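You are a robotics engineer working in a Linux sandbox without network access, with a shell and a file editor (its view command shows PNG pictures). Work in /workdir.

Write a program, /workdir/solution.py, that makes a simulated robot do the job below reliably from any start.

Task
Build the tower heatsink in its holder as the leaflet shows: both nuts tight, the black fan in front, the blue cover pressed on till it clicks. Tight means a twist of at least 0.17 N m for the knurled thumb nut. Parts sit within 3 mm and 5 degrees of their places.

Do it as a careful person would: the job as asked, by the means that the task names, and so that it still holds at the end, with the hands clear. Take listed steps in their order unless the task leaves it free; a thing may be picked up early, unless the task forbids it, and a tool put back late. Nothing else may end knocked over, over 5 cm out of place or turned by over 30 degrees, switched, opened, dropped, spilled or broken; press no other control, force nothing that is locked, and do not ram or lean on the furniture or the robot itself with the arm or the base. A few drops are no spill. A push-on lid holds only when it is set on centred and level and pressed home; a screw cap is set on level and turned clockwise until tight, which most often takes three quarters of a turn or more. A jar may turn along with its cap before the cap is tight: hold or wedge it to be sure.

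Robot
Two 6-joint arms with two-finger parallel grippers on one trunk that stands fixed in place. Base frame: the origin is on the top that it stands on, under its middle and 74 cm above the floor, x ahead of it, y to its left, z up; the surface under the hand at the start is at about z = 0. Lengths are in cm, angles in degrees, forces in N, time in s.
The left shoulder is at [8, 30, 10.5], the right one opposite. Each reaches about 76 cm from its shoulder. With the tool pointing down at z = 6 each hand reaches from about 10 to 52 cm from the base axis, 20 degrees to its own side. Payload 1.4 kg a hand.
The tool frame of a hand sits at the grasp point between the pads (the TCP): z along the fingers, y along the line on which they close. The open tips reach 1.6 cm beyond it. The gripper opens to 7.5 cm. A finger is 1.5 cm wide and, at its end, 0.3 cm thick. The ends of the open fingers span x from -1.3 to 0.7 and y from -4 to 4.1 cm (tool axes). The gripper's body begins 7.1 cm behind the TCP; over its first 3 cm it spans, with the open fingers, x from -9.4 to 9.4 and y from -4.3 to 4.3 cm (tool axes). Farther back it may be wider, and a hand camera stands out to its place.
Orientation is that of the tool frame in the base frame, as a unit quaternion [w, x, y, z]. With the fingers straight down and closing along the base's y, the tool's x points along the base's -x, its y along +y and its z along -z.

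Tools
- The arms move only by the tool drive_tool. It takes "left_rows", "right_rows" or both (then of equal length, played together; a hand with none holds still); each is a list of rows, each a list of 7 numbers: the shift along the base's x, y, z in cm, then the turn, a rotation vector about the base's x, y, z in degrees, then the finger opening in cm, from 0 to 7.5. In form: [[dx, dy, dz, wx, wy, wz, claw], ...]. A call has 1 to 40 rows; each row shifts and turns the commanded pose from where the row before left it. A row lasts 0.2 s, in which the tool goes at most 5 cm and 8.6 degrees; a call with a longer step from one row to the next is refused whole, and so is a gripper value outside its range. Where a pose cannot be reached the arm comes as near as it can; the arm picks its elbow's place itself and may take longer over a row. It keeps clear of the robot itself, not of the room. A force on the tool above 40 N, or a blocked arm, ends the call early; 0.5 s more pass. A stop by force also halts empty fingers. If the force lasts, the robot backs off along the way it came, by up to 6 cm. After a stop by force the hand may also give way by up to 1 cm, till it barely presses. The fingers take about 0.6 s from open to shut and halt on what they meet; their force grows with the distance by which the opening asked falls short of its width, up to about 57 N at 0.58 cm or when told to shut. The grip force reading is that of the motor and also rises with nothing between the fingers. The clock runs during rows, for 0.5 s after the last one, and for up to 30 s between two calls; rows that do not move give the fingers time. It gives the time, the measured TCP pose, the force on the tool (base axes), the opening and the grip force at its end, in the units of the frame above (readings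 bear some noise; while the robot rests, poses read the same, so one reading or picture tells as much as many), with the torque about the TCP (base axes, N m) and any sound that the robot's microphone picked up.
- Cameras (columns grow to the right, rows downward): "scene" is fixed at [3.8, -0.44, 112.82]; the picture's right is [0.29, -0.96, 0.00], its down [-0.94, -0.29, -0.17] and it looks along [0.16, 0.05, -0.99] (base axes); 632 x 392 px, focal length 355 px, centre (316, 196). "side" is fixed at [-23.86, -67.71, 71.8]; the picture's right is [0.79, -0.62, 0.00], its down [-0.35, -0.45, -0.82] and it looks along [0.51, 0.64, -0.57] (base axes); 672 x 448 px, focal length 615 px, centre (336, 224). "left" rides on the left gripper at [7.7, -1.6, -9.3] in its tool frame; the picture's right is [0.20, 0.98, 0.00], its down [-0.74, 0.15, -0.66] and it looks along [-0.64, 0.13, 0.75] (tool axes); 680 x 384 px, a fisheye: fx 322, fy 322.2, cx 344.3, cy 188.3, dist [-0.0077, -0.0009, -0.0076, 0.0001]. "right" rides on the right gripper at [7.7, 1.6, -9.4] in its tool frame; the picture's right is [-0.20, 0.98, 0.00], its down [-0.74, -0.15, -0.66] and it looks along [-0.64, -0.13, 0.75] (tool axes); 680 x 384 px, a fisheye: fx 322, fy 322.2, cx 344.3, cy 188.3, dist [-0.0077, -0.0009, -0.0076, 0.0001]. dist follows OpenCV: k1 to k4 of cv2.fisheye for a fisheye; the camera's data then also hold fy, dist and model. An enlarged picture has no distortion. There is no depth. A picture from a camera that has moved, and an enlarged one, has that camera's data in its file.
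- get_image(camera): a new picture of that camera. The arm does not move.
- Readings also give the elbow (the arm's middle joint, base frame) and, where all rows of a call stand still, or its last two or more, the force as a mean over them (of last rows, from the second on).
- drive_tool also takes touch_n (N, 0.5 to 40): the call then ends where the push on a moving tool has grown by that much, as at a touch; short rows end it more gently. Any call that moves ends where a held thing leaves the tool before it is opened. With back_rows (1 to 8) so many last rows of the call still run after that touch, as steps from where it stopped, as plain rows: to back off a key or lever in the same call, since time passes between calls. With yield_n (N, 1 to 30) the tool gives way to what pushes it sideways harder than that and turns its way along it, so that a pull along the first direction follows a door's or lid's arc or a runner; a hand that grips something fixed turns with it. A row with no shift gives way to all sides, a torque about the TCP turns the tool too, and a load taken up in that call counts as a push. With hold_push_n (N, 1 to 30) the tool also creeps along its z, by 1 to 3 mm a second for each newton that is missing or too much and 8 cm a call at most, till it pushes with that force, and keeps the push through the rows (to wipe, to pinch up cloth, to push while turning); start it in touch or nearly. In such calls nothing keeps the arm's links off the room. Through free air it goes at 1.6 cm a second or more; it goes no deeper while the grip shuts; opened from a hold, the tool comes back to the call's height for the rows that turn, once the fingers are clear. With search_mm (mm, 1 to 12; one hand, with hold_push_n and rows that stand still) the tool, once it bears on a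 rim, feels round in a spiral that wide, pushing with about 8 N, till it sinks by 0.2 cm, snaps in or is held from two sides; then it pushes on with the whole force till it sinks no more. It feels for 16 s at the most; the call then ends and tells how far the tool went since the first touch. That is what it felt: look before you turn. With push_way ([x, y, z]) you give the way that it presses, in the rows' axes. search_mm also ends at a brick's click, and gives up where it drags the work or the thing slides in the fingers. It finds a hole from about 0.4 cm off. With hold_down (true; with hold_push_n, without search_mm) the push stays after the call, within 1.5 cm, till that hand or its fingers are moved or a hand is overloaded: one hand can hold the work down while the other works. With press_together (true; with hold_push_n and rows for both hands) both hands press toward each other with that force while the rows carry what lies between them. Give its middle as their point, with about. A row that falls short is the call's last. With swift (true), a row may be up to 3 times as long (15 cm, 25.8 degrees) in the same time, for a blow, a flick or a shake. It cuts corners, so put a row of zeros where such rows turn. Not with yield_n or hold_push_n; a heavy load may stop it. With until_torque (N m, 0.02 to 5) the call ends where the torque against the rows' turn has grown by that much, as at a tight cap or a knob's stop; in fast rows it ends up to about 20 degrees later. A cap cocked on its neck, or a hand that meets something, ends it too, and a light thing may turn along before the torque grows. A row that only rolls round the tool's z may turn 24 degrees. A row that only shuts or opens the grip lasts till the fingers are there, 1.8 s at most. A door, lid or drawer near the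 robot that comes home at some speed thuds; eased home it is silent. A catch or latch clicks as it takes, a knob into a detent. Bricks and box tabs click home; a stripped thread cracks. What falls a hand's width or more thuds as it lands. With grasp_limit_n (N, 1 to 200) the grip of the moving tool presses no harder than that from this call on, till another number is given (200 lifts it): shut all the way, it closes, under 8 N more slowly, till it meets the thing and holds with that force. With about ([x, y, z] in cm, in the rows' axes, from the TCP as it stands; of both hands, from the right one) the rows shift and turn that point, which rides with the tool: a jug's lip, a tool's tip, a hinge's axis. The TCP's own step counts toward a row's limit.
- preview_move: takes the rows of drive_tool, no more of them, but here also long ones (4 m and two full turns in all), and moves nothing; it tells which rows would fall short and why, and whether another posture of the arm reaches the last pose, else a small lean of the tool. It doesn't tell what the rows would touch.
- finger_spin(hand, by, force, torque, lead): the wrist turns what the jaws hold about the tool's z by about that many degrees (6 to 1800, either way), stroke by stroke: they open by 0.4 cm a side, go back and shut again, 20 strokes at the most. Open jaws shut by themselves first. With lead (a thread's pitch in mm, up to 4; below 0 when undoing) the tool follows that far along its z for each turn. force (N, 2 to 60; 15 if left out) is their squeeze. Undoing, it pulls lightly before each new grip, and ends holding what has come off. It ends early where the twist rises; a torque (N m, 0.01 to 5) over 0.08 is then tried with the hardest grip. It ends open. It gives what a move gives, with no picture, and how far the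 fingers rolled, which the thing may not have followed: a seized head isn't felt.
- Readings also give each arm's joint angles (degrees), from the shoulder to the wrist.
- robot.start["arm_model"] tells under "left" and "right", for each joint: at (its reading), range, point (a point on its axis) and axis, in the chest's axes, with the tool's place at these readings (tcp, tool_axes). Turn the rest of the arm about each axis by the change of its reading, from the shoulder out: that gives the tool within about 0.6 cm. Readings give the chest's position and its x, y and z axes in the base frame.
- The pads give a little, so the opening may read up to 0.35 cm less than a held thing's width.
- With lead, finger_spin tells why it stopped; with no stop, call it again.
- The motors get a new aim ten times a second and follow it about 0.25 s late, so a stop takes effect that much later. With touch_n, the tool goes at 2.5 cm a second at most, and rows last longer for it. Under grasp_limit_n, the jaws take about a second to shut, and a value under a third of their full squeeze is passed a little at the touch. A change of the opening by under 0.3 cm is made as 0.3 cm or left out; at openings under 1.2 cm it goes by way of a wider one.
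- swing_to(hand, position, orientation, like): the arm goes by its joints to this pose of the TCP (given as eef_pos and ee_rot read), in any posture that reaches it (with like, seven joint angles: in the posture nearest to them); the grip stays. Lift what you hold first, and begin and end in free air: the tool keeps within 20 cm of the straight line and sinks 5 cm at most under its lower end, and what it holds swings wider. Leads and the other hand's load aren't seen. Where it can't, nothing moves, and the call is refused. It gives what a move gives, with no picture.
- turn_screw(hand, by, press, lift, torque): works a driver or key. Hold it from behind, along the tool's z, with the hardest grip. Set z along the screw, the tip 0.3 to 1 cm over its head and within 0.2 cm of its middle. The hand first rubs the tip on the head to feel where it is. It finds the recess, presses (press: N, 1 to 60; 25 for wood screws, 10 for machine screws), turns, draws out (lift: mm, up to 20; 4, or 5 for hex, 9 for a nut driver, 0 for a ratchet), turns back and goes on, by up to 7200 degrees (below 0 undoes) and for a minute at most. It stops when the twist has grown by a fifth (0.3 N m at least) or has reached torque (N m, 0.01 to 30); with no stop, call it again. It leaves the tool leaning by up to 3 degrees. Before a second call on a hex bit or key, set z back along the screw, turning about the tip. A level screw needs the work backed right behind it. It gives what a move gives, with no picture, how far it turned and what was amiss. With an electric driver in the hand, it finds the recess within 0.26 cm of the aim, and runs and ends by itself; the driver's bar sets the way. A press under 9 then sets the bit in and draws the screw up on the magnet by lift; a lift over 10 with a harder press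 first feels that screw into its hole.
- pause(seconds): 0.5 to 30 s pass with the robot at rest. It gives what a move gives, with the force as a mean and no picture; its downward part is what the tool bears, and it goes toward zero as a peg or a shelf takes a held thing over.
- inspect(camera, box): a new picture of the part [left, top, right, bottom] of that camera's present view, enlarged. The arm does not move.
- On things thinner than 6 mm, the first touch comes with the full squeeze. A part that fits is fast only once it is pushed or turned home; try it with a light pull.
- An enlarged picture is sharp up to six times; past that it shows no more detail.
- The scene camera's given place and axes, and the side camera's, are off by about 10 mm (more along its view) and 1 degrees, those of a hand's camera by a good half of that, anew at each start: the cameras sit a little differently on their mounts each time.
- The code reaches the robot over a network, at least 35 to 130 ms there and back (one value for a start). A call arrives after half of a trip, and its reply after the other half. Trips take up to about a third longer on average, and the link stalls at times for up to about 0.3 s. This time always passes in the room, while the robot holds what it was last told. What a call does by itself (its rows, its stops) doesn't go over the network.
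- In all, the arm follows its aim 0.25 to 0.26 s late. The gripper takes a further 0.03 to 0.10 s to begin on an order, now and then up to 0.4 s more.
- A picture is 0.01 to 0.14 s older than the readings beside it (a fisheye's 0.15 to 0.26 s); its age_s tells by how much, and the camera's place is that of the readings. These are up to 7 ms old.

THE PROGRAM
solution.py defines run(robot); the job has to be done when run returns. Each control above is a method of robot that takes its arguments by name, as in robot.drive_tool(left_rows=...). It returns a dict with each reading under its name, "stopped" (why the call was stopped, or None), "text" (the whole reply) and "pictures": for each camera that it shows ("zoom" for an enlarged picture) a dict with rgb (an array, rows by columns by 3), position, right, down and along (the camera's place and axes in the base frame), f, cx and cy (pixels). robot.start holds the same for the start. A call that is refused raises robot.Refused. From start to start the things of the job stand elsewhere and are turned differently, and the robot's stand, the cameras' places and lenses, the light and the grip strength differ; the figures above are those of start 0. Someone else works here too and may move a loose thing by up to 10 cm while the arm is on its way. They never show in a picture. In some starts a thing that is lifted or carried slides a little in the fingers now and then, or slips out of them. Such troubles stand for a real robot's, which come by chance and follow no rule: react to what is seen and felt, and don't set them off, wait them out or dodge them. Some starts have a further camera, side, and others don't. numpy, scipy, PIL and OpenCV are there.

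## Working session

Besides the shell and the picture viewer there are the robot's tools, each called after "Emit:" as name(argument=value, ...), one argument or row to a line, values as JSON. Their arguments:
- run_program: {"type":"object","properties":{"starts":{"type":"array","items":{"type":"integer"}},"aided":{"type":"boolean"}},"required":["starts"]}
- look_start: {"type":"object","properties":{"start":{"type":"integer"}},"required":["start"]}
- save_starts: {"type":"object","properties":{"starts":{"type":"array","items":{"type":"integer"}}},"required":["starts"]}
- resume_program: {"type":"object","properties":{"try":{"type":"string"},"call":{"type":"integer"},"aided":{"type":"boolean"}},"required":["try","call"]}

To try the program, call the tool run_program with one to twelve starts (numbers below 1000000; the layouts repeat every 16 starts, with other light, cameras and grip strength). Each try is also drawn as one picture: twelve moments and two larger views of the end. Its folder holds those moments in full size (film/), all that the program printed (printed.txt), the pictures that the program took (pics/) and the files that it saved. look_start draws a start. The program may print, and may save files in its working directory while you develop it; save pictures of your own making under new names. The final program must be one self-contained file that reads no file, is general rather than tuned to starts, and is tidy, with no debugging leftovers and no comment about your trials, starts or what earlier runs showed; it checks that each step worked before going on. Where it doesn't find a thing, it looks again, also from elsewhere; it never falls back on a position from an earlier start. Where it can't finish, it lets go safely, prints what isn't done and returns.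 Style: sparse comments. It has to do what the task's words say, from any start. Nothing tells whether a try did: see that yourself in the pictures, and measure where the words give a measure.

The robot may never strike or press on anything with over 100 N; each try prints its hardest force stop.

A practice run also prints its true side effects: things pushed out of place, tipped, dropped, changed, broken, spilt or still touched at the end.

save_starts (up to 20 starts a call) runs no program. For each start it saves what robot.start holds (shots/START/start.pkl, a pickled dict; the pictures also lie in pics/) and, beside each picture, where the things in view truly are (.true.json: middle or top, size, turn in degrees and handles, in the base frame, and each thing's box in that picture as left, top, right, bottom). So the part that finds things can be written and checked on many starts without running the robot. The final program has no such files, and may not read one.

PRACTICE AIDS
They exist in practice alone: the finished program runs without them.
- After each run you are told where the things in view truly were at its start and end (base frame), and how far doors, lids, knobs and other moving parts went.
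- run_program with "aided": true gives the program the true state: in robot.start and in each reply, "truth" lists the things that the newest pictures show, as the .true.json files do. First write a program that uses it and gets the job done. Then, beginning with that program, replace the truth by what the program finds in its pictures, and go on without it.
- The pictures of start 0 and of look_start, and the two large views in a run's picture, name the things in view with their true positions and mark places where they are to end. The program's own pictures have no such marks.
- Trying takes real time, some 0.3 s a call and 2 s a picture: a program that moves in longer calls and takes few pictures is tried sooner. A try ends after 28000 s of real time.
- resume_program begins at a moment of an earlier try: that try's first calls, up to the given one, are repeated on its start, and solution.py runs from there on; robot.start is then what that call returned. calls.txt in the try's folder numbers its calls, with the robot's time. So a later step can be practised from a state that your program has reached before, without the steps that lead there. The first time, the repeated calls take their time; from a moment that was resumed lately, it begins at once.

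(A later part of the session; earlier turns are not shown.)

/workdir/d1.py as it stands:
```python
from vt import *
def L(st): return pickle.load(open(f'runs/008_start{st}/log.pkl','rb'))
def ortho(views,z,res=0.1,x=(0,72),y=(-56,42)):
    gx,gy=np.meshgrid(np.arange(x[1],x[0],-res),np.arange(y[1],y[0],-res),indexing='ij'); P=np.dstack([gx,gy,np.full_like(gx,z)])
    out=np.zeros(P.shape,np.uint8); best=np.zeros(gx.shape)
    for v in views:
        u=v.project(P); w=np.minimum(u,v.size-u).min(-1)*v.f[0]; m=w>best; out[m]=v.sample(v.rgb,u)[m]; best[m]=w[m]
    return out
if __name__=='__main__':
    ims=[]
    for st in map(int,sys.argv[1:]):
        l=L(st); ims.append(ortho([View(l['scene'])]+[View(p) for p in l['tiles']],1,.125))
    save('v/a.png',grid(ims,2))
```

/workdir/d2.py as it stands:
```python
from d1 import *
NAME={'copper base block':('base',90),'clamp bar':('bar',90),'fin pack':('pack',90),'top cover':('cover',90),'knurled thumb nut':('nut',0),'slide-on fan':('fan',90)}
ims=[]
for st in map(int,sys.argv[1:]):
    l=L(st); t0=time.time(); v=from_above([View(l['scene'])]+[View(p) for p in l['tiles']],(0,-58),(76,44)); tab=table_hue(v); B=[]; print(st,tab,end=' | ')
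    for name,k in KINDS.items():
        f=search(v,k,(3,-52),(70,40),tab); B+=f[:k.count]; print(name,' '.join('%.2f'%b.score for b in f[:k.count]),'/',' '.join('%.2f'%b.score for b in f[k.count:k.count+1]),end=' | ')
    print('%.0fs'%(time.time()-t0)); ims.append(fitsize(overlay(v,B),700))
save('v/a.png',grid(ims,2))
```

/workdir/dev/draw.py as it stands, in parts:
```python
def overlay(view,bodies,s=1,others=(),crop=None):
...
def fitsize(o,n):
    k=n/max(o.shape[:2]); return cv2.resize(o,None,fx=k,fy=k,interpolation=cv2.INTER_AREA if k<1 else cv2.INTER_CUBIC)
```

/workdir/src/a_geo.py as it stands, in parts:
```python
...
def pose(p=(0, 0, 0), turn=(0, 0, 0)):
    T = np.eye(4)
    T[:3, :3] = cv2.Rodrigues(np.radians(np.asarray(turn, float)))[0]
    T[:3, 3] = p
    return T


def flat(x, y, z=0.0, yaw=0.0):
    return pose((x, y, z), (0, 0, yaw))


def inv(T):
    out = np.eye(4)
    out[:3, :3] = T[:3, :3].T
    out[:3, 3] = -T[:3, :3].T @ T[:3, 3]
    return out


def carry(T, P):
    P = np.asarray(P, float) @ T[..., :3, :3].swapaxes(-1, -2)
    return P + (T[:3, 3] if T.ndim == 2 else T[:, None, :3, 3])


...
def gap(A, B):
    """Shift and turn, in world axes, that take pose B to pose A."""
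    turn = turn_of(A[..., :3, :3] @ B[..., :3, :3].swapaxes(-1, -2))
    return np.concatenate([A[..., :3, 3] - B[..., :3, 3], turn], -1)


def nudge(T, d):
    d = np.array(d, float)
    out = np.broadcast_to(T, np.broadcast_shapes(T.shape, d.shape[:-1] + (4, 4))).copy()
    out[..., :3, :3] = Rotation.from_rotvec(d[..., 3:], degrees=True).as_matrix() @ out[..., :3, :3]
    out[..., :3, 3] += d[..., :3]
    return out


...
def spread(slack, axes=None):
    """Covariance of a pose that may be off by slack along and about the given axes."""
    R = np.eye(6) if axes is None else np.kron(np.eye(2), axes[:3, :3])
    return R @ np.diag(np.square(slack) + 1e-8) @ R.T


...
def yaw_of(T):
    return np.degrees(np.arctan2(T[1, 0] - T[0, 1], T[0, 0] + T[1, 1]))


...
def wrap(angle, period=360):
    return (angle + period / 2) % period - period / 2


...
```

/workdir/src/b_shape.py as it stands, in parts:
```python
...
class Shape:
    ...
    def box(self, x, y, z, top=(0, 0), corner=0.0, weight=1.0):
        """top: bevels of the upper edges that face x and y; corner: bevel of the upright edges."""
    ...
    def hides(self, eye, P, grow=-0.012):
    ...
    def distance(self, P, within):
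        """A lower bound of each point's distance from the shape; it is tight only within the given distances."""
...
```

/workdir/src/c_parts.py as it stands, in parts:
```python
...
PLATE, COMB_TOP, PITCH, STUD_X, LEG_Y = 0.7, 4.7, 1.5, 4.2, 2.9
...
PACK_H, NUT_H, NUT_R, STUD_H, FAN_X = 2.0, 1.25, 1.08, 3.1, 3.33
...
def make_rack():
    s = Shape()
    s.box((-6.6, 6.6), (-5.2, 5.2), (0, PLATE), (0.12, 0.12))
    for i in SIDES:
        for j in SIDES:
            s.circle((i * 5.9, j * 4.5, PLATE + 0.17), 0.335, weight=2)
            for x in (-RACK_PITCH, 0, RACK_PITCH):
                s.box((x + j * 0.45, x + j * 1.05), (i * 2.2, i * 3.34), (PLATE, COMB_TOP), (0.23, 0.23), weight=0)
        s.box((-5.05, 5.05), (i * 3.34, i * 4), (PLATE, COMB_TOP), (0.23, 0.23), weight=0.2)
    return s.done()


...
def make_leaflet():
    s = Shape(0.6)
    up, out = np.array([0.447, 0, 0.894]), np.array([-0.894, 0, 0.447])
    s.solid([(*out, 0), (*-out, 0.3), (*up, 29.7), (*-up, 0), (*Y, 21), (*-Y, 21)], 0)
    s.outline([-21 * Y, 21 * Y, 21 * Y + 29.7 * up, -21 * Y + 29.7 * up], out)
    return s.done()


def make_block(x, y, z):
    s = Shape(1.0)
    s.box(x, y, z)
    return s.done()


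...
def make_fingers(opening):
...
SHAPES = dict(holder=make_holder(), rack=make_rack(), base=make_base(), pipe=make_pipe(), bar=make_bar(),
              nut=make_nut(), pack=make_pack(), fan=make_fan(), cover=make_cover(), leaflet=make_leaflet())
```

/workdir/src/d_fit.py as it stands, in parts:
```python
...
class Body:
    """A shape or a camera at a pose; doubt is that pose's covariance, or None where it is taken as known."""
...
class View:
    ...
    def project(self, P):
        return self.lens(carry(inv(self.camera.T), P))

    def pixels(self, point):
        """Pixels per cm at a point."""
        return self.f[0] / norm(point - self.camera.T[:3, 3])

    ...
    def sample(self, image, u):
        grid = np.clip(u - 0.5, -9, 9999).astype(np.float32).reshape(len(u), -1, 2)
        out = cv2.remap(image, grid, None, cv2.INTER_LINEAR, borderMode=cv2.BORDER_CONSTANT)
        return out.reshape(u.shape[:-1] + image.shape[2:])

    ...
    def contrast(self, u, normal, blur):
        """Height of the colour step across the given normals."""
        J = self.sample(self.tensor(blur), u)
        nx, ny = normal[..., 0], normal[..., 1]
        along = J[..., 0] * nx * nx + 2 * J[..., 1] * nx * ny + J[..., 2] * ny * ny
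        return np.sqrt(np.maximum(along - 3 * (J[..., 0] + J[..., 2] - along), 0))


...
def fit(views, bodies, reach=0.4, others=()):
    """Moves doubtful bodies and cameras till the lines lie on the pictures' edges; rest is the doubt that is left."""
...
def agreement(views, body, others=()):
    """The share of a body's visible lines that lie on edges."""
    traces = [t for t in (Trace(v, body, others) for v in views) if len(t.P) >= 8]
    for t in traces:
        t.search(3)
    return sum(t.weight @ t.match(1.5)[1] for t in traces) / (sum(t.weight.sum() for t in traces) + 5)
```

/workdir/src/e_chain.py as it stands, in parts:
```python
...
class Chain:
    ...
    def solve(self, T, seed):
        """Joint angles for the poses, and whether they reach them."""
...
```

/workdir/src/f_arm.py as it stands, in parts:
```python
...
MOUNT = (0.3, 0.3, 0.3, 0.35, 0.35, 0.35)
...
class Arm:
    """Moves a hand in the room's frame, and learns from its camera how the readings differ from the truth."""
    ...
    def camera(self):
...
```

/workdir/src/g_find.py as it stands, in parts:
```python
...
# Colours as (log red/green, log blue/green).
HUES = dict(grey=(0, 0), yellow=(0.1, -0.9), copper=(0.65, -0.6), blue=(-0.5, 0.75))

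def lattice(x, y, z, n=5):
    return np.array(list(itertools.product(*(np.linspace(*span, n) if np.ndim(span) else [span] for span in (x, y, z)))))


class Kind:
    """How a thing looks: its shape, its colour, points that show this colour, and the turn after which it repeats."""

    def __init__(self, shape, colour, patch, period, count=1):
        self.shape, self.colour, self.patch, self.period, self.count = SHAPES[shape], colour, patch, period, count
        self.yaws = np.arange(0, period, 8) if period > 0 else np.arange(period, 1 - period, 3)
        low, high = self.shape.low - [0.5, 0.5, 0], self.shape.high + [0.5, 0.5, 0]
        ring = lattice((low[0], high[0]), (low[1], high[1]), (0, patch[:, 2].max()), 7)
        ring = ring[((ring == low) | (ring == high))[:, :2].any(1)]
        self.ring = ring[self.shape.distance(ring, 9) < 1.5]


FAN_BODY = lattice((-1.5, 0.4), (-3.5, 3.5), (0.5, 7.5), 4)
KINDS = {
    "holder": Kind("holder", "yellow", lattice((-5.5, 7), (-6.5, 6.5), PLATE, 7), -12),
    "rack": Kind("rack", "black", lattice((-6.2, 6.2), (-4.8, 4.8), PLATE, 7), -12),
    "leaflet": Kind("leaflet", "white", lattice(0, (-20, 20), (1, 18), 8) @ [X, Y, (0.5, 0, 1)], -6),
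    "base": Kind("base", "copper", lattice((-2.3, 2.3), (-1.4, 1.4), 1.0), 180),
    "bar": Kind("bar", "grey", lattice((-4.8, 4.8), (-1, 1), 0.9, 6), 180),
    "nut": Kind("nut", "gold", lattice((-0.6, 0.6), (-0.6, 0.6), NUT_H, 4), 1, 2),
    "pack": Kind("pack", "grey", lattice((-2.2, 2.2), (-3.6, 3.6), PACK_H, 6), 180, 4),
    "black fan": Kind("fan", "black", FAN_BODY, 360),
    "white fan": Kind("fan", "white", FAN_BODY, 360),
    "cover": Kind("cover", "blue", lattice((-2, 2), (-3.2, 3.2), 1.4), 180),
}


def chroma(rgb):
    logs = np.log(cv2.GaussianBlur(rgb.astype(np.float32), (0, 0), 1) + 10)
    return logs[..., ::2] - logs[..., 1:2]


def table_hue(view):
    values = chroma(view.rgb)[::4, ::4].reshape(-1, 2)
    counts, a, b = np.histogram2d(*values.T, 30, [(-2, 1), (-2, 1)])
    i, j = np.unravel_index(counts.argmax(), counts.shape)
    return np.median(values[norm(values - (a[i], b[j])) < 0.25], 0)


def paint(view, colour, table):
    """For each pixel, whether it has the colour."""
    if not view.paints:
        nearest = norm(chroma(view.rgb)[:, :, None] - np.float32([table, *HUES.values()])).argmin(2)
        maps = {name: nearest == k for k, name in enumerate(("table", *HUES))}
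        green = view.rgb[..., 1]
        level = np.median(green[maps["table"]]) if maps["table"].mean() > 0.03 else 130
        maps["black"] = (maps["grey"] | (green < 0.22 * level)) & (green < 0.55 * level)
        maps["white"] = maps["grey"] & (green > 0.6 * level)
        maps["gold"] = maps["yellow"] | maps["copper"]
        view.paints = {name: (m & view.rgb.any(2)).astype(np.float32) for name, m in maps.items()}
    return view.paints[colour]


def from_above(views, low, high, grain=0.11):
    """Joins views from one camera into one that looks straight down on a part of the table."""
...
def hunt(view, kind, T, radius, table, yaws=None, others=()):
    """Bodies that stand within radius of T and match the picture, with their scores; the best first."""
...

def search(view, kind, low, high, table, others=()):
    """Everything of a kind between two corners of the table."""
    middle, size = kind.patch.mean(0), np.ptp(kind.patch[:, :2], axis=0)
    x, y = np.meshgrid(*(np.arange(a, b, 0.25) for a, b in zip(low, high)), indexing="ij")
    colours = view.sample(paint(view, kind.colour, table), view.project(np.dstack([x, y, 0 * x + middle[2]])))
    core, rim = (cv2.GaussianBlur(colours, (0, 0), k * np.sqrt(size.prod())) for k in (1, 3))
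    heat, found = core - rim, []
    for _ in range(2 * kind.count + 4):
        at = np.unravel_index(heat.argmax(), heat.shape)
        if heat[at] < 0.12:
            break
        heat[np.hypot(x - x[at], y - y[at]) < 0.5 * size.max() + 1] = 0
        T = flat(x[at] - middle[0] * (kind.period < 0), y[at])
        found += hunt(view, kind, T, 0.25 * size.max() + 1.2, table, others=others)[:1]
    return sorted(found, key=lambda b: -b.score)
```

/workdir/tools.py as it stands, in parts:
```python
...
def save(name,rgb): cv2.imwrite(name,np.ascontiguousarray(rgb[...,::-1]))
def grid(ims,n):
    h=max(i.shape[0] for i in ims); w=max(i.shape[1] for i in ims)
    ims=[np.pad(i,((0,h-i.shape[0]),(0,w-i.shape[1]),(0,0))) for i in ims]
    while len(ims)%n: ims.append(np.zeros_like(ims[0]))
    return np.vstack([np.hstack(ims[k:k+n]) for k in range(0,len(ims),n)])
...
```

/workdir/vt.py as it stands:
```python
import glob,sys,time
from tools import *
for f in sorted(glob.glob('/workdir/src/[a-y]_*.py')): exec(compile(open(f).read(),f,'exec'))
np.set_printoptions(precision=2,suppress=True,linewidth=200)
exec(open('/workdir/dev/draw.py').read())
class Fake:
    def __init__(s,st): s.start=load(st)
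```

View /workdir/v/a.png

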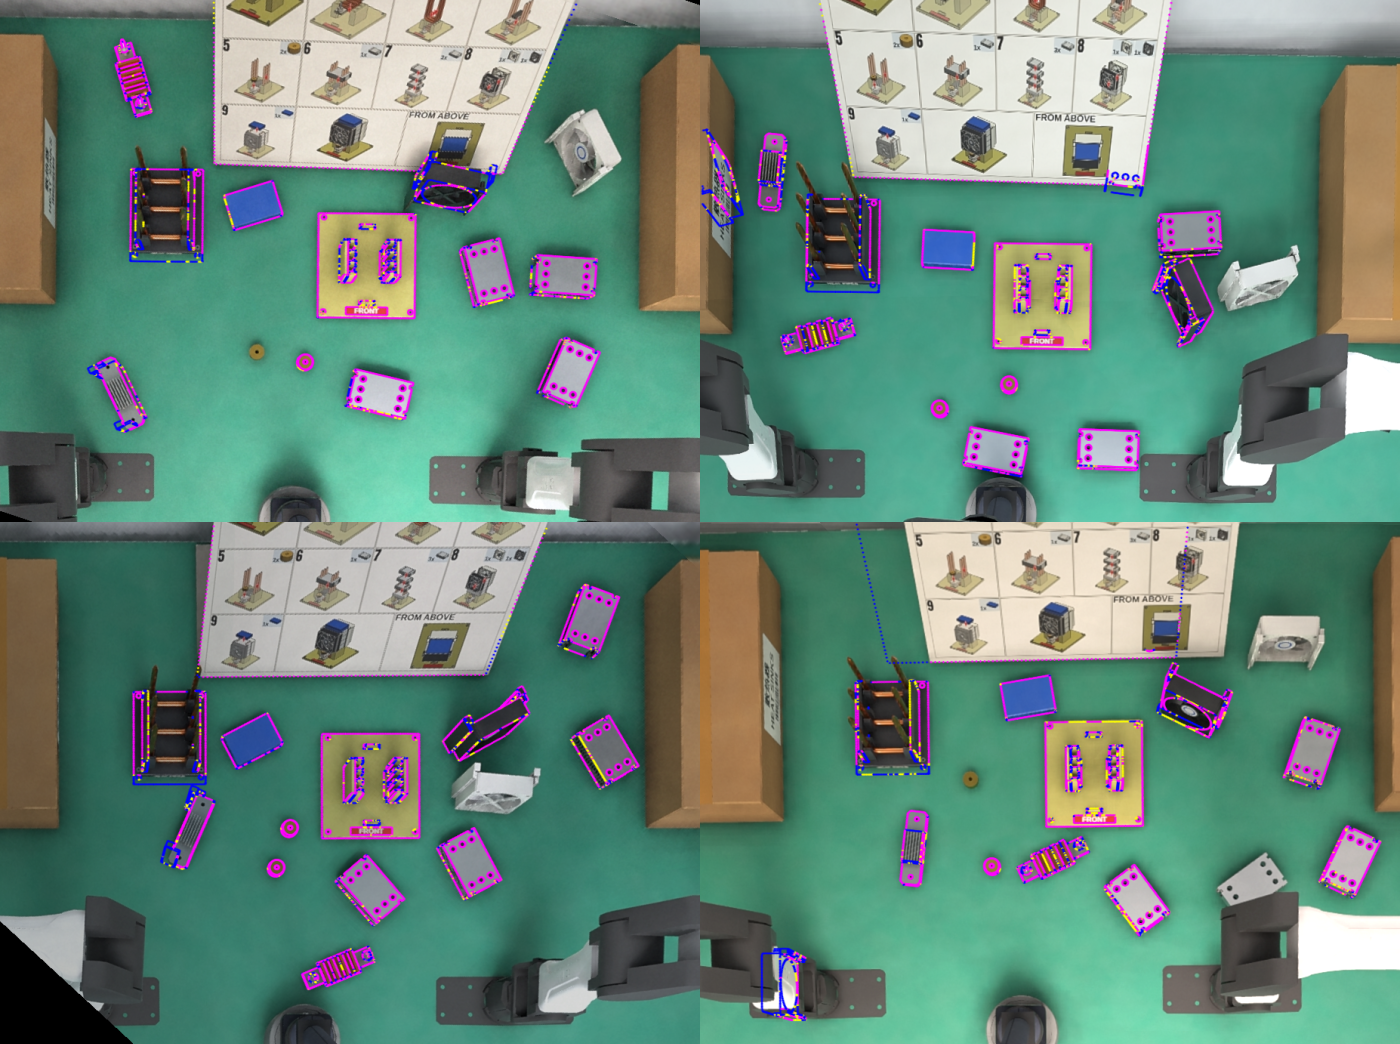

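```bash
cd /workdir && python3 - <<'EOF'
def sub(f,a,b):
    s=open(f).read(); assert a in s,(f,a); open(f,'w').write(s.replace(a,b,1))
f='src/c_parts.py'
sub(f,'s.box((-6.6, 6.6), (-5.2, 5.2)','s.box((-6, 6), (-5.1, 5.1)')
sub(f,'(i * 5.9, j * 4.5,','(i * 5.3, j * 4.4,')
sub(f,'leaflet=make_leaflet())','leaflet=make_leaflet(),\n              carton=make_block((-17, 17), (-9, 9), (0, 9)))')
f='src/g_find.py'
s=open(f).read()
a=s.index('KINDS = {'); b=s.index('def chroma')
s=s[:a]+'''KINDS = {
    "holder": Kind("holder", "yellow", lattice((-5.5, 7), (-6.5, 6.5), PLATE, 7), -12),
    "leaflet": Kind("leaflet", "white", lattice(0, (-20, 20), (1, 18), 8) @ [X, Y, (0.5, 0, 1)], -6),
    "carton": Kind("carton", "gold", lattice((-16, 16), (-8, 8), 9, 7), -3, 2),
    "rack": Kind("rack", "black", lattice((-5.6, 5.6), (-4.7, 4.7), PLATE, 7), -12),
    "cover": Kind("cover", "blue", lattice((-2, 2), (-3.2, 3.2), 1.4), 180),
    "base": Kind("base", "copper", lattice((-2.3, 2.3), (-1.4, 1.4), 1.0), 180),
    "nut": Kind("nut", "gold", lattice((-0.6, 0.6), (-0.6, 0.6), NUT_H, 4), 1, 2),
    "pack": Kind("pack", "grey", lattice((-2.2, 2.2), (-3.6, 3.6), PACK_H, 6), 180, 4),
    "bar": Kind("bar", "grey", lattice((-4.8, 4.8), (-1, 1), 0.9, 6), 180),
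    "black fan": Kind("fan", "black", FAN_BODY, 360),
    "white fan": Kind("fan", "white", FAN_BODY, 360),
}


'''+s[b:]
a=s.index('def search(')
s=s[:a]+'''def search(view, kind, low, high, table, known=(), count=1):
    """The best matches of a kind between two corners of the table, apart from the things already known."""
    middle, size = kind.patch.mean(0), np.ptp(kind.patch[:, :2], axis=0)
    x, y = np.meshgrid(*(np.arange(a, b, 0.3) for a, b in zip(low, high)), indexing="ij")
    P = np.dstack([x, y, 0 * x + middle[2]])
    colours = view.sample(paint(view, kind.colour, table), view.project(P))
    eye = view.camera.T[:3, 3]
    for body in known:
        rays = eye + 1.3 * (P[colours > 0] - eye)
        colours[colours > 0] *= ~body.shape.hides(carry(inv(body.T), eye), carry(inv(body.T), rays), 0.3)
    core, rim = (cv2.GaussianBlur(colours, (0, 0), k * np.sqrt(size.prod())) for k in (0.85, 2.5))
    heat, found = core - rim, []
    for _ in range(count + 9):
        at = np.unravel_index(heat.argmax(), heat.shape)
        if heat[at] < 0.1 or sum(b.score > 0.7 for b in found) >= count:
            break
        heat[np.hypot(x - x[at], y - y[at]) < 0.35 * size.max() + 1.2] = 0
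        T = flat(x[at] - middle[0] * (kind.period < 0), y[at])
        found += hunt(view, kind, T, 0.25 * size.max() + 1.2, table, others=known)[:1]
        found.sort(key=lambda b: -b.score)
        found = [b for k, b in enumerate(found) if not any(overlap(b, c) for c in [*found[:k], *known])]
    return found[:count]


def overlap(a, b):
    return any((p.shape.distance(carry(inv(p.T) @ q.T, 0.8 * q.shape.skin + [0, 0, 0.05]), 1) < 0).any()
               for p, q in ((a, b), (b, a)))
'''
open(f,'w').write(s)
s=open('d2.py').read()
s=s.replace("f=search(v,k,(3,-52),(70,40),tab); B+=f[:k.count]; print(name,' '.join('%.2f'%b.score for b in f[:k.count]),'/',' '.join('%.2f'%b.score for b in f[k.count:k.count+1]),end=' | ')","f=search(v,k,(3,-70),(74,58),tab,B,k.count); B+=f; print(name[:5],' '.join('%.2f'%b.score for b in f),end=' | ')").replace('(0,-58),(76,44)','(0,-72),(78,60)').replace('700','780')
open('d2.py','w').write(s)
EOF
python3 d2.py 1 2 4 6 0 3 5 7
```

```text
1 [-0.64 -0.17] | holde 0.76 | leafl 0.76 | carto 0.49 0.32 | rack 0.62 | cover 0.81 | base 0.77 | nut 0.88 0.88 | pack 0.89 0.88 0.87 0.85 | bar 0.86 | black 0.55 | white 0.43 | 27s
2 [-0.69 -0.15] | holde 0.75 | leafl 0.81 | carto 0.37 0.26 | rack 0.64 | cover 0.83 | base 0.66 | nut 0.93 0.92 | pack 0.88 0.88 0.87 0.47 | bar 0.71 | black 0.58 | white 0.34 | 32s
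4 [-0.69 -0.14] | holde 0.65 | leafl 0.65 | carto 0.29 0.28 | rack 0.58 | cover 0.80 | base 0.75 | nut 0.90 0.90 | pack 0.87 0.87 0.85 0.83 | bar 0.84 | black 0.68 | white 0.44 | 29s
6 [-0.63 -0.22] | holde 0.70 | leafl 0.67 | carto 0.78 0.59 | rack 0.60 | cover 0.84 | base 0.67 | nut 0.91 0.91 | pack 0.80 0.78 0.76 0.39 | bar 0.73 | black 0.45 | white 0.63 | 30s
0 [-0.74 -0.13] | holde  | leafl 0.73 | carto 0.40 0.40 | rack 0.62 | cover 0.76 | base 0.69 | nut 0.91 0.89 | pack 0.85 0.84 0.83 0.83 | bar 0.76 | black 0.64 | white 0.79 | 22s
3 [-0.66 -0.2 ] | holde 0.60 | leafl 0.74 | carto 0.44 0.43 | rack 0.61 | cover 0.67 | base 0.63 | nut 0.87 0.83 | pack 0.84 0.83 0.83 0.82 | bar 0.67 | black 0.61 | white 0.70 | 30s
5 [-0.66 -0.16] | holde 0.41 | leafl 0.58 | carto 0.41 0.30 | rack 0.66 | cover 0.76 | base 0.76 | nut 0.89 0.88 | pack 0.83 0.80 0.79 0.32 | bar 0.77 | black 0.67 | white 0.66 | 31s
7 [-0.62 -0.23] | holde 0.69 | leafl 0.75 | carto 0.56 0.50 | rack 0.71 | cover 0.76 | base 0.65 | nut 0.90 0.88 | pack 0.90 0.88 0.88 0.87 | bar 0.78 | black 0.64 | white 0.75 | 25s
```

```bash
cd /workdir && python3 -c "
import cv2
a=cv2.imread('v/a.png'); print(a.shape); cv2.imwrite('v/a.png',cv2.resize(a[:1383],None,fx=.9,fy=.9,interpolation=cv2.INTER_AREA))"
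```

```text
(1844, 1560, 3)
```

View /workdir/v/a.png

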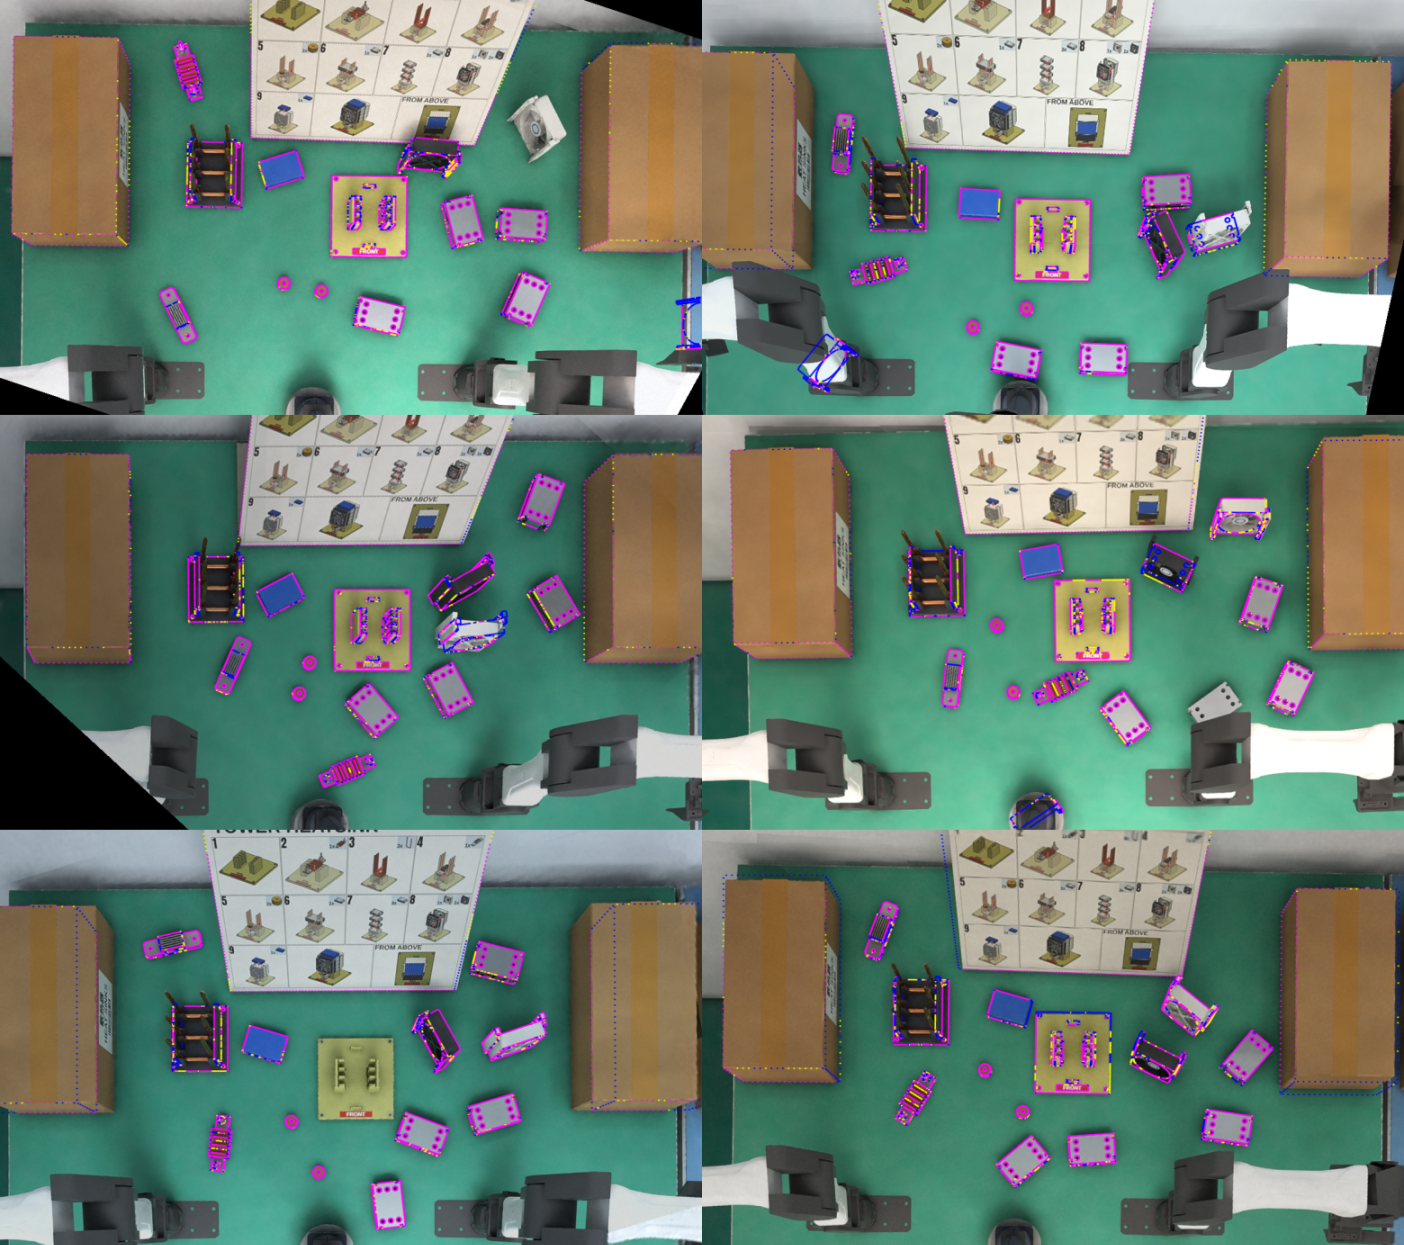

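```bash
cd /workdir && cat > d3.py <<'EOF'
from d1 import *
def classes(v,tab):
    paint(v,'grey',tab); o=np.zeros_like(v.rgb)
    for n,c in (('table',(0,120,0)),('grey',(128,128,128)),('yellow',(255,255,0)),('copper',(255,100,0)),('blue',(0,0,255)),('black',(40,0,40)),('white',(255,255,255))): o[v.paints[n]>0]=c
    return o
if __name__=='__main__':
  ims=[]
  for st in range(8):
    l=L(st); v=from_above([View(l['scene'])]+[View(p) for p in l['tiles']],(0,-72),(78,60)); tab=table_hue(v); C=chroma(v.rgb); out=[]
    if st in(0,1,4): ims+=[v.rgb[100:520,380:1050],classes(v,tab)[100:520,380:1050]]
    T=l['truth']; p=[t['centre'] for t in T if 'pipe' in t['name']]; Hc=(min(x[0] for x in p)-3.4,p[0][1]-29)
    def at(P): return np.median(v.sample(C,v.project(P)),0)
    h=hunt(v,Kind('holder','gold',KINDS['holder'].patch,-6),flat(*Hc),4,tab); d=h[0].T[:3,3]-[*Hc,0] if h else np.zeros(3)
    print(st,'table',tab,'holder',at(KINDS['holder'].patch+[*Hc,0]+d),end=' ')
    for n,k in (('cover','cover'),('base','base'),('pack','pack'),('carton','carton')):
        t=[t for t in T if n in t['name']][0]; print(k,at(carry(flat(*t['centre'][:2],0,t['yaw']+90*(k!='carton')),KINDS[k].patch*[.6,.6,1])+d),end=' ')
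    print('leaf',at(lattice((24,28),(0,15),5,9)+[*Hc,0]))
  save('v/a.png',grid(ims,2))
EOF
python3 d3.py
```

```text
0 table [-0.74 -0.13] holder [-0.05 -0.44] cover [-0.58  0.65] base [ 0.41 -0.4 ] pack [-0.1   0.04] carton [ 0.16 -0.31] leaf [-0.04  0.  ]
1 table [-0.64 -0.17] holder [ 0.06 -0.5 ] cover [-0.47  0.61] base [ 0.63 -0.52] pack [-0.02  0.03] carton [ 0.27 -0.37] leaf [ 0.04 -0.06]
2 table [-0.69 -0.15] holder [ 0.01 -0.48] cover [-0.54  0.63] base [ 0.44 -0.41] pack [-0.02  0.02] carton [ 0.23 -0.34] leaf [-0.   -0.04]
3 table [-0.66 -0.2 ] holder [ 0.05 -0.53] cover [-0.48  0.58] base [ 0.52 -0.48] pack [-0.04  0.01] carton [ 0.26 -0.39] leaf [ 0.03 -0.08]
4 table [-0.69 -0.14] holder [ 0.01 -0.46] cover [-0.52  0.64] base [ 0.5  -0.43] pack [-0.07  0.03] carton [ 0.22 -0.32] leaf [ 0.01 -0.01]
5 table [-0.66 -0.16] holder [ 0.01 -0.45] cover [-0.41  0.6 ] base [ 0.53 -0.48] pack [-0.05  0.04] Traceback (most recent call last):
  File "/workdir/d3.py", line 16, in <module>
    t=[t for t in T if n in t['name']][0]; print(k,at(carry(flat(*t['centre'][:2],0,t['yaw']+90*(k!='carton')),KINDS[k].patch*[.6,.6,1])+d),end=' ')
      ~~~~~~~~~~~~~~~~~~~~~~~~~~~~~~~~^^^
IndexError: list index out of range
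```

View /workdir/v/a.png

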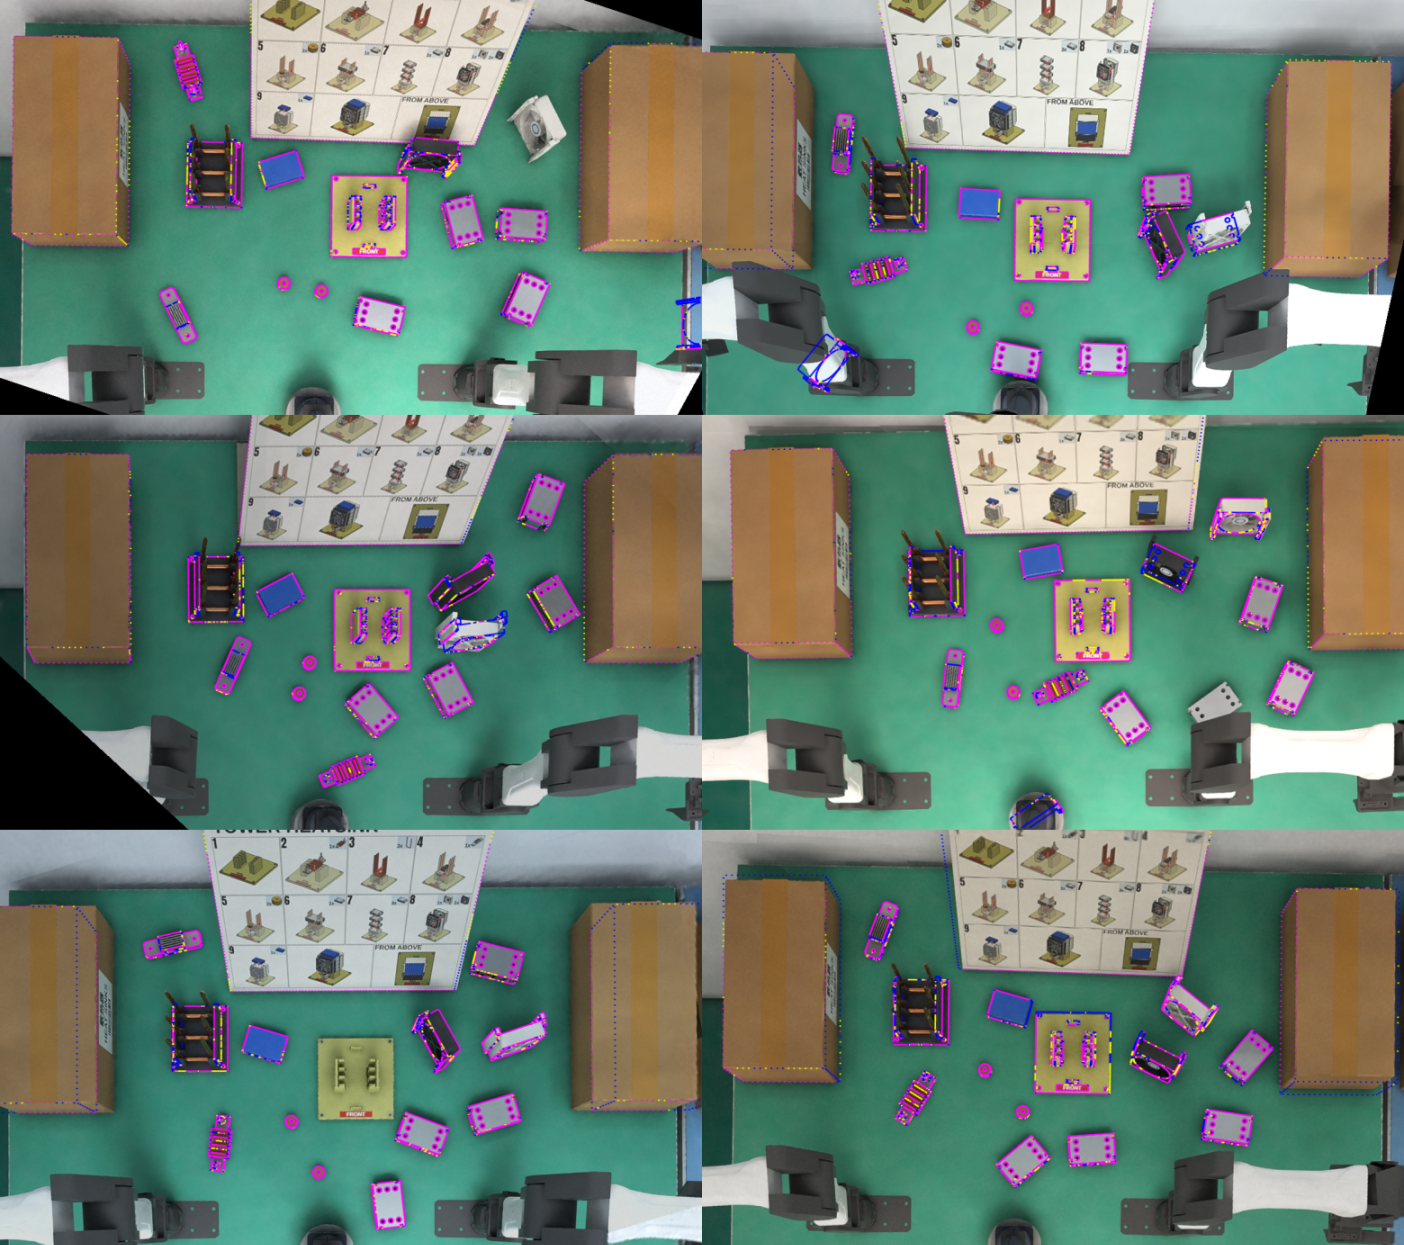

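```bash
cd /workdir && python3 - <<'EOF'
def sub(f,a,b):
    s=open(f).read(); assert a in s,(f,a); open(f,'w').write(s.replace(a,b,1))
f='src/g_find.py'
sub(f,'HUES = dict(grey=(0, 0), yellow=(0.1, -0.9), copper=(0.65, -0.6), blue=(-0.5, 0.75))','HUES = dict(grey=(-0.03, 0), yellow=(0, -0.5), brown=(0.24, -0.35), copper=(0.5, -0.45), blue=(-0.5, 0.6))')
sub(f,'maps["yellow"] | maps["copper"]','maps["yellow"] | maps["brown"] | maps["copper"]')
sub(f,'Kind("carton", "gold"','Kind("carton", "gold"')
EOF
cat > d4.py <<'EOF'
from d3 import *
ims=[]
for st in (1,4,2,6):
    l=L(st); v=from_above([View(l['scene'])]+[View(p) for p in l['tiles']],(0,-72),(78,60)); tab=table_hue(v); T=l['truth']
    p=[t['centre'] for t in T if 'pipe' in t['name']]; Hc=(min(x[0] for x in p)-3.4,p[0][1]-29)
    h=hunt(v,KINDS['holder'],flat(*Hc),4,tab); d=h[0].T[:3,3]-[*Hc,0]
    for t in T:
        if 'fan' in t['name']:
            P=pose(d)@flat(*t['centre'][:2],0,t['yaw']); r=[hunt(v,KINDS[k],P,2.5,tab)[:2] for k in('black fan','white fan')]
            print(st,[['%.2f/%d'%(b.score,wrap(yaw_of(b.T)-t['yaw'])) for b in x] for x in r])
            b=max([x[0] for x in r if x],key=lambda b:b.score); u=v.project(b.T[:3,3]+[0,0,4]).astype(int); sl=np.s_[u[1]-70:u[1]+70,u[0]-70:u[0]+70]; s2=np.s_[2*u[1]-140:2*u[1]+140,2*u[0]-140:2*u[0]+140]
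            ims+=[overlay(v,[b],2)[s2],fitsize(classes(v,tab)[sl],280)]
save('v/a.png',grid(ims,4))
EOF
python3 d4.py
```

```text
1 [['0.56/89', '0.49/-97'], []]
1 [['0.16/-90', '0.16/-86'], ['0.78/90']]
4 [['0.68/90', '0.40/-94'], []]
4 [['0.00/89'], ['0.82/89']]
2 [['0.58/88', '0.46/-89'], []]
2 [['0.08/89'], ['0.78/89']]
6 [['0.68/90', '0.51/-90'], ['0.18/90']]
6 [['0.10/-106', '0.09/90'], ['0.68/90']]
```

```bash
cd /workdir && python3 - <<'EOF'
def sub(f,a,b):
    s=open(f).read(); assert a in s,(f,a); open(f,'w').write(s.replace(a,b,1))
f='src/g_find.py'
sub(f,'middle, size = kind.patch.mean(0), np.ptp(kind.patch[:, :2], axis=0)','middle, size = kind.patch.mean(0), np.sort(np.ptp(kind.patch, axis=0))[1:]')
sub(f,'0.25 * size.max() + 1.2','0.35 * size.max() + 1.2')
sub(f,'    return found[:count]','    return [b for b in found[:count] if b.score > kind.least]')
sub(f,'period, count=1):','period, count=1, least=0.5):')
sub(f,'        self.yaws = ','        self.least = least\n        self.yaws = ')
sub(f,'(0.5, 0, 1)], -6)','(0.5, 0, 1)], -6, least=0.35)')
sub(f,'9, 7), -3, 2)','9, 7), -3, 2, least=0.15)')
sub(f,'(-4.7, 4.7), PLATE, 7), -12)','(-4.7, 4.7), PLATE, 7), -12, least=0.42)')
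sub(f,'"black", FAN_BODY, 360)','"black", FAN_BODY, 360, least=0.42)')
sub(f,'sum(b.score > 0.7 for','sum(b.score > kind.least + 0.15 for')
sub('src/a_geo.py','''    out = np.eye(4)
    out[:3, :3] = T[:3, :3].T
    out[:3, 3] = -T[:3, :3].T @ T[:3, 3]
    return out''','''    return np.linalg.inv(T)''')
open('src/d_fit.py','a').write('''

def fit_widely(views, body, mover, others=(), reach=0.3):
    """Like fit, for one body or camera that may lie too far off its prior; returns the agreement."""
    tries = np.random.default_rng(0).multivariate_normal(np.zeros(6), mover.doubt, 2000)
    poses, scores = nudge(mover.prior, tries), 0.0
    mover.T = mover.prior.copy()
    for t in (Trace(v, body, others) for v in views):
        if len(t.P) >= 8:
            some = slice(None, None, len(t.P) // 100 + 1)
            moved = carry(poses, t.P[some]) if mover is body else carry(mover.T @ inv(poses), t.world[some])
            blur = int(np.clip(0.1 * t.view.pixels(t.world.mean(0)), 2, 5))
            c = t.view.contrast(t.view.project(moved), t.normal[some], blur)
            scores = scores + (c ** 2 / (c ** 2 + 20 ** 2)) @ t.weight[some]
    results = []
    for T in [mover.prior, *poses[np.argsort(-np.atleast_1d(scores))[:4]]]:
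        mover.T = T.copy()
        fit(views, [body], reach, others)
        off = gap(mover.T, mover.prior)
        share = agreement(views, body, others)
        results.append((share - 0.002 * off @ np.linalg.solve(mover.doubt, off), share, mover.T, mover.rest))
    _, share, mover.T, mover.rest = max(results, key=lambda r: r[0])
    return share
''')
EOF
cat > d5.py <<'EOF'
from d1 import *
ims=[]
for st in range(8):
    l=L(st); R=Fake(0); R.start=l['start']
    for h in('left','right'):
        a=Arm(R,h,None); out=[]
        for pics in (l[h][:1],l[h][1:],l[h]):
            cam=Body(None,a.mount,spread(MOUNT)); vs=[View(p,cam) for p in pics]; F=Body(make_fingers(7.5),np.eye(4)); s=fit_widely(vs,F,cam); out.append('%.2f %s'%(s,gap(cam.T,a.mount)))
        print(st,h,*out)
        if st==3: ims+=[overlay(v,[F]) for v in vs]
save('v/a.png',grid(ims,2))
EOF
time python3 d5.py; python3 d2.py 0 1 2 3 4 5 6 7
```

```text
0 left 0.86 [-0.2   0.12 -0.5   0.03 -0.1   0.03] 0.85 [-0.21  0.12 -0.5   0.01 -0.07  0.04] 0.87 [-0.2   0.13 -0.51  0.05 -0.07  0.09]
0 right 0.88 [-0.14  0.24 -0.36  0.15 -0.23 -0.18] 0.80 [-0.14  0.24 -0.37  0.17 -0.24 -0.19] 0.86 [-0.13  0.24 -0.36  0.17 -0.31 -0.22]
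1 left 0.92 [ 0.44  0.05  0.28 -0.3   0.11  0.26] 0.83 [ 0.44  0.04  0.27 -0.3   0.11  0.23] 0.90 [ 0.44  0.07  0.28 -0.31  0.1   0.35]
1 right 0.88 [ 0.22 -0.28  0.41  0.25  0.34 -0.08] 0.80 [ 0.22 -0.27  0.41  0.26  0.24 -0.03] 0.86 [ 0.21 -0.28  0.4   0.28  0.4  -0.08]
2 left 0.87 [-0.21  0.48  0.17  0.16  0.17 -0.2 ] 0.90 [-0.21  0.48  0.17  0.16  0.18 -0.21] 0.91 [-0.22  0.49  0.16  0.2   0.26 -0.2 ]
2 right 0.80 [ 0.45  0.29  0.05 -0.14 -0.09  0.08] 0.82 [ 0.46  0.29  0.03 -0.15 -0.12  0.09] 0.83 [ 0.47  0.3   0.06 -0.15 -0.22  0.13]
3 left 0.91 [ 0.14  0.   -0.19  0.16 -0.07 -0.06] 0.74 [ 0.13 -0.   -0.18  0.14 -0.05 -0.07] 0.84 [ 0.14  0.01 -0.19  0.18 -0.09 -0.04]
3 right 0.41 [-0.06  0.33 -0.06 -0.18 -0.11  0.02] 0.40 [-0.2  -0.67  0.04  0.13 -0.01  0.13] 0.79 [-1.07 -0.42  1.36 -0.33  0.34  0.06]
4 left 0.87 [ 0.06  0.23 -0.45  0.03 -0.   -0.09] 0.83 [ 0.05  0.24 -0.46  0.03  0.03 -0.07] 0.86 [ 0.05  0.24 -0.47  0.05  0.05 -0.06]
4 right 0.87 [-0.59 -0.17  0.61 -0.13  0.09  0.03] 0.81 [-0.58 -0.16  0.6  -0.11  0.07  0.04] 0.85 [-0.59 -0.17  0.61 -0.14  0.1   0.03]
5 left 0.83 [-0.22  0.24  0.25  0.46 -0.19 -0.39] 0.80 [-0.22  0.24  0.23  0.42 -0.12 -0.37] 0.86 [-0.21  0.24  0.26  0.52 -0.3  -0.46]
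5 right 0.86 [ 0.55  0.26 -0.36 -0.28  0.13  0.01] 0.74 [ 0.55  0.28 -0.37 -0.24  0.07  0.05] 0.82 [ 0.55  0.26 -0.39 -0.32  0.17  0.01]
6 left 0.88 [ 0.6   0.33 -0.77 -0.06  0.02 -0.24] 0.84 [ 0.6   0.33 -0.78 -0.06  0.02 -0.25] 0.89 [ 0.6   0.31 -0.79 -0.08  0.05 -0.31]
6 right 0.82 [-0.14  0.05  0.49 -0.09 -0.07  0.05] 0.78 [-0.13  0.05  0.46 -0.06 -0.05  0.04] 0.81 [-0.14  0.06  0.49 -0.09 -0.13  0.08]
7 left 0.80 [ 0.58 -0.74 -0.38  0.04  0.17  0.23] 0.74 [ 0.58 -0.74 -0.37  0.02  0.09  0.21] 0.78 [ 0.57 -0.73 -0.39  0.03  0.19  0.25]
7 right 0.83 [-0.14  0.1  -0.28 -0.1  -0.26  0.09] 0.73 [-0.14  0.11 -0.3  -0.1  -0.21  0.1 ] 0.80 [-0.13  0.12 -0.28 -0.1  -0.35  0.15]
0 [-0.74 -0.13] | holde 0.76 | leafl 0.73 | carto 0.73 0.66 | rack 0.58 | cover 0.76 | base 0.60 | nut 0.91 0.89 | pack 0.85 0.84 0.83 0.83 | bar 0.76 | black 0.64 | white 0.80 | 10s
1 [-0.64 -0.17] | holde 0.77 | leafl 0.73 | carto 0.78 0.66 | rack 0.62 | cover 0.81 | base 0.77 | nut 0.88 0.88 | pack 0.89 0.88 0.87 0.85 | bar 0.86 | black 0.56 | white 0.78 | 16s
2 [-0.69 -0.15] | holde 0.75 | leafl 0.79 | carto 0.68 0.65 | rack 0.63 | cover 0.83 | base 0.56 | nut 0.93 0.92 | pack 0.88 0.88 0.87 | bar 0.71 | black 0.58 | white 0.78 | 11s
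3 [-0.66 -0.2 ] | holde 0.63 | leafl 0.71 | carto 0.55 0.51 | rack 0.60 | cover 0.67 | base 0.58 | nut 0.86 0.83 | pack 0.83 0.83 0.83 0.82 | bar 0.67 | black 0.62 | white 0.70 | 12s
4 [-0.69 -0.14] | holde 0.76 | leafl 0.64 | carto 0.75 0.71 | rack 0.58 | cover 0.80 | base 0.73 | nut 0.90 0.90 | pack 0.87 0.87 0.85 0.83 | bar 0.84 | black 0.68 | white 0.82 | 8s
5 [-0.66 -0.16] | holde 0.70 | leafl 0.56 | carto 0.64 0.60 | rack 0.66 | cover 0.76 | base 0.76 | nut 0.89 0.88 | pack 0.82 0.80 0.79 | bar 0.77 | black 0.67 | white 0.66 | 20s
6 [-0.63 -0.22] | holde 0.68 | leafl 0.63 | carto 0.77 0.55 | rack 0.57 | cover 0.84 | base 0.67 | nut 0.91 0.90 | pack 0.80 0.78 0.76 | bar 0.73 | black 0.68 | white 0.68 | 10s
7 [-0.62 -0.23] | holde 0.70 | leafl 0.71 | carto 0.56 0.50 | rack 0.70 | cover 0.76 | base 0.71 | nut 0.90 0.88 | pack 0.90 0.88 0.88 0.87 | bar 0.78 | black 0.65 | white 0.75 | 9s
real	0m9.798s
user	0m9.799s
sys	0m0.196s
```

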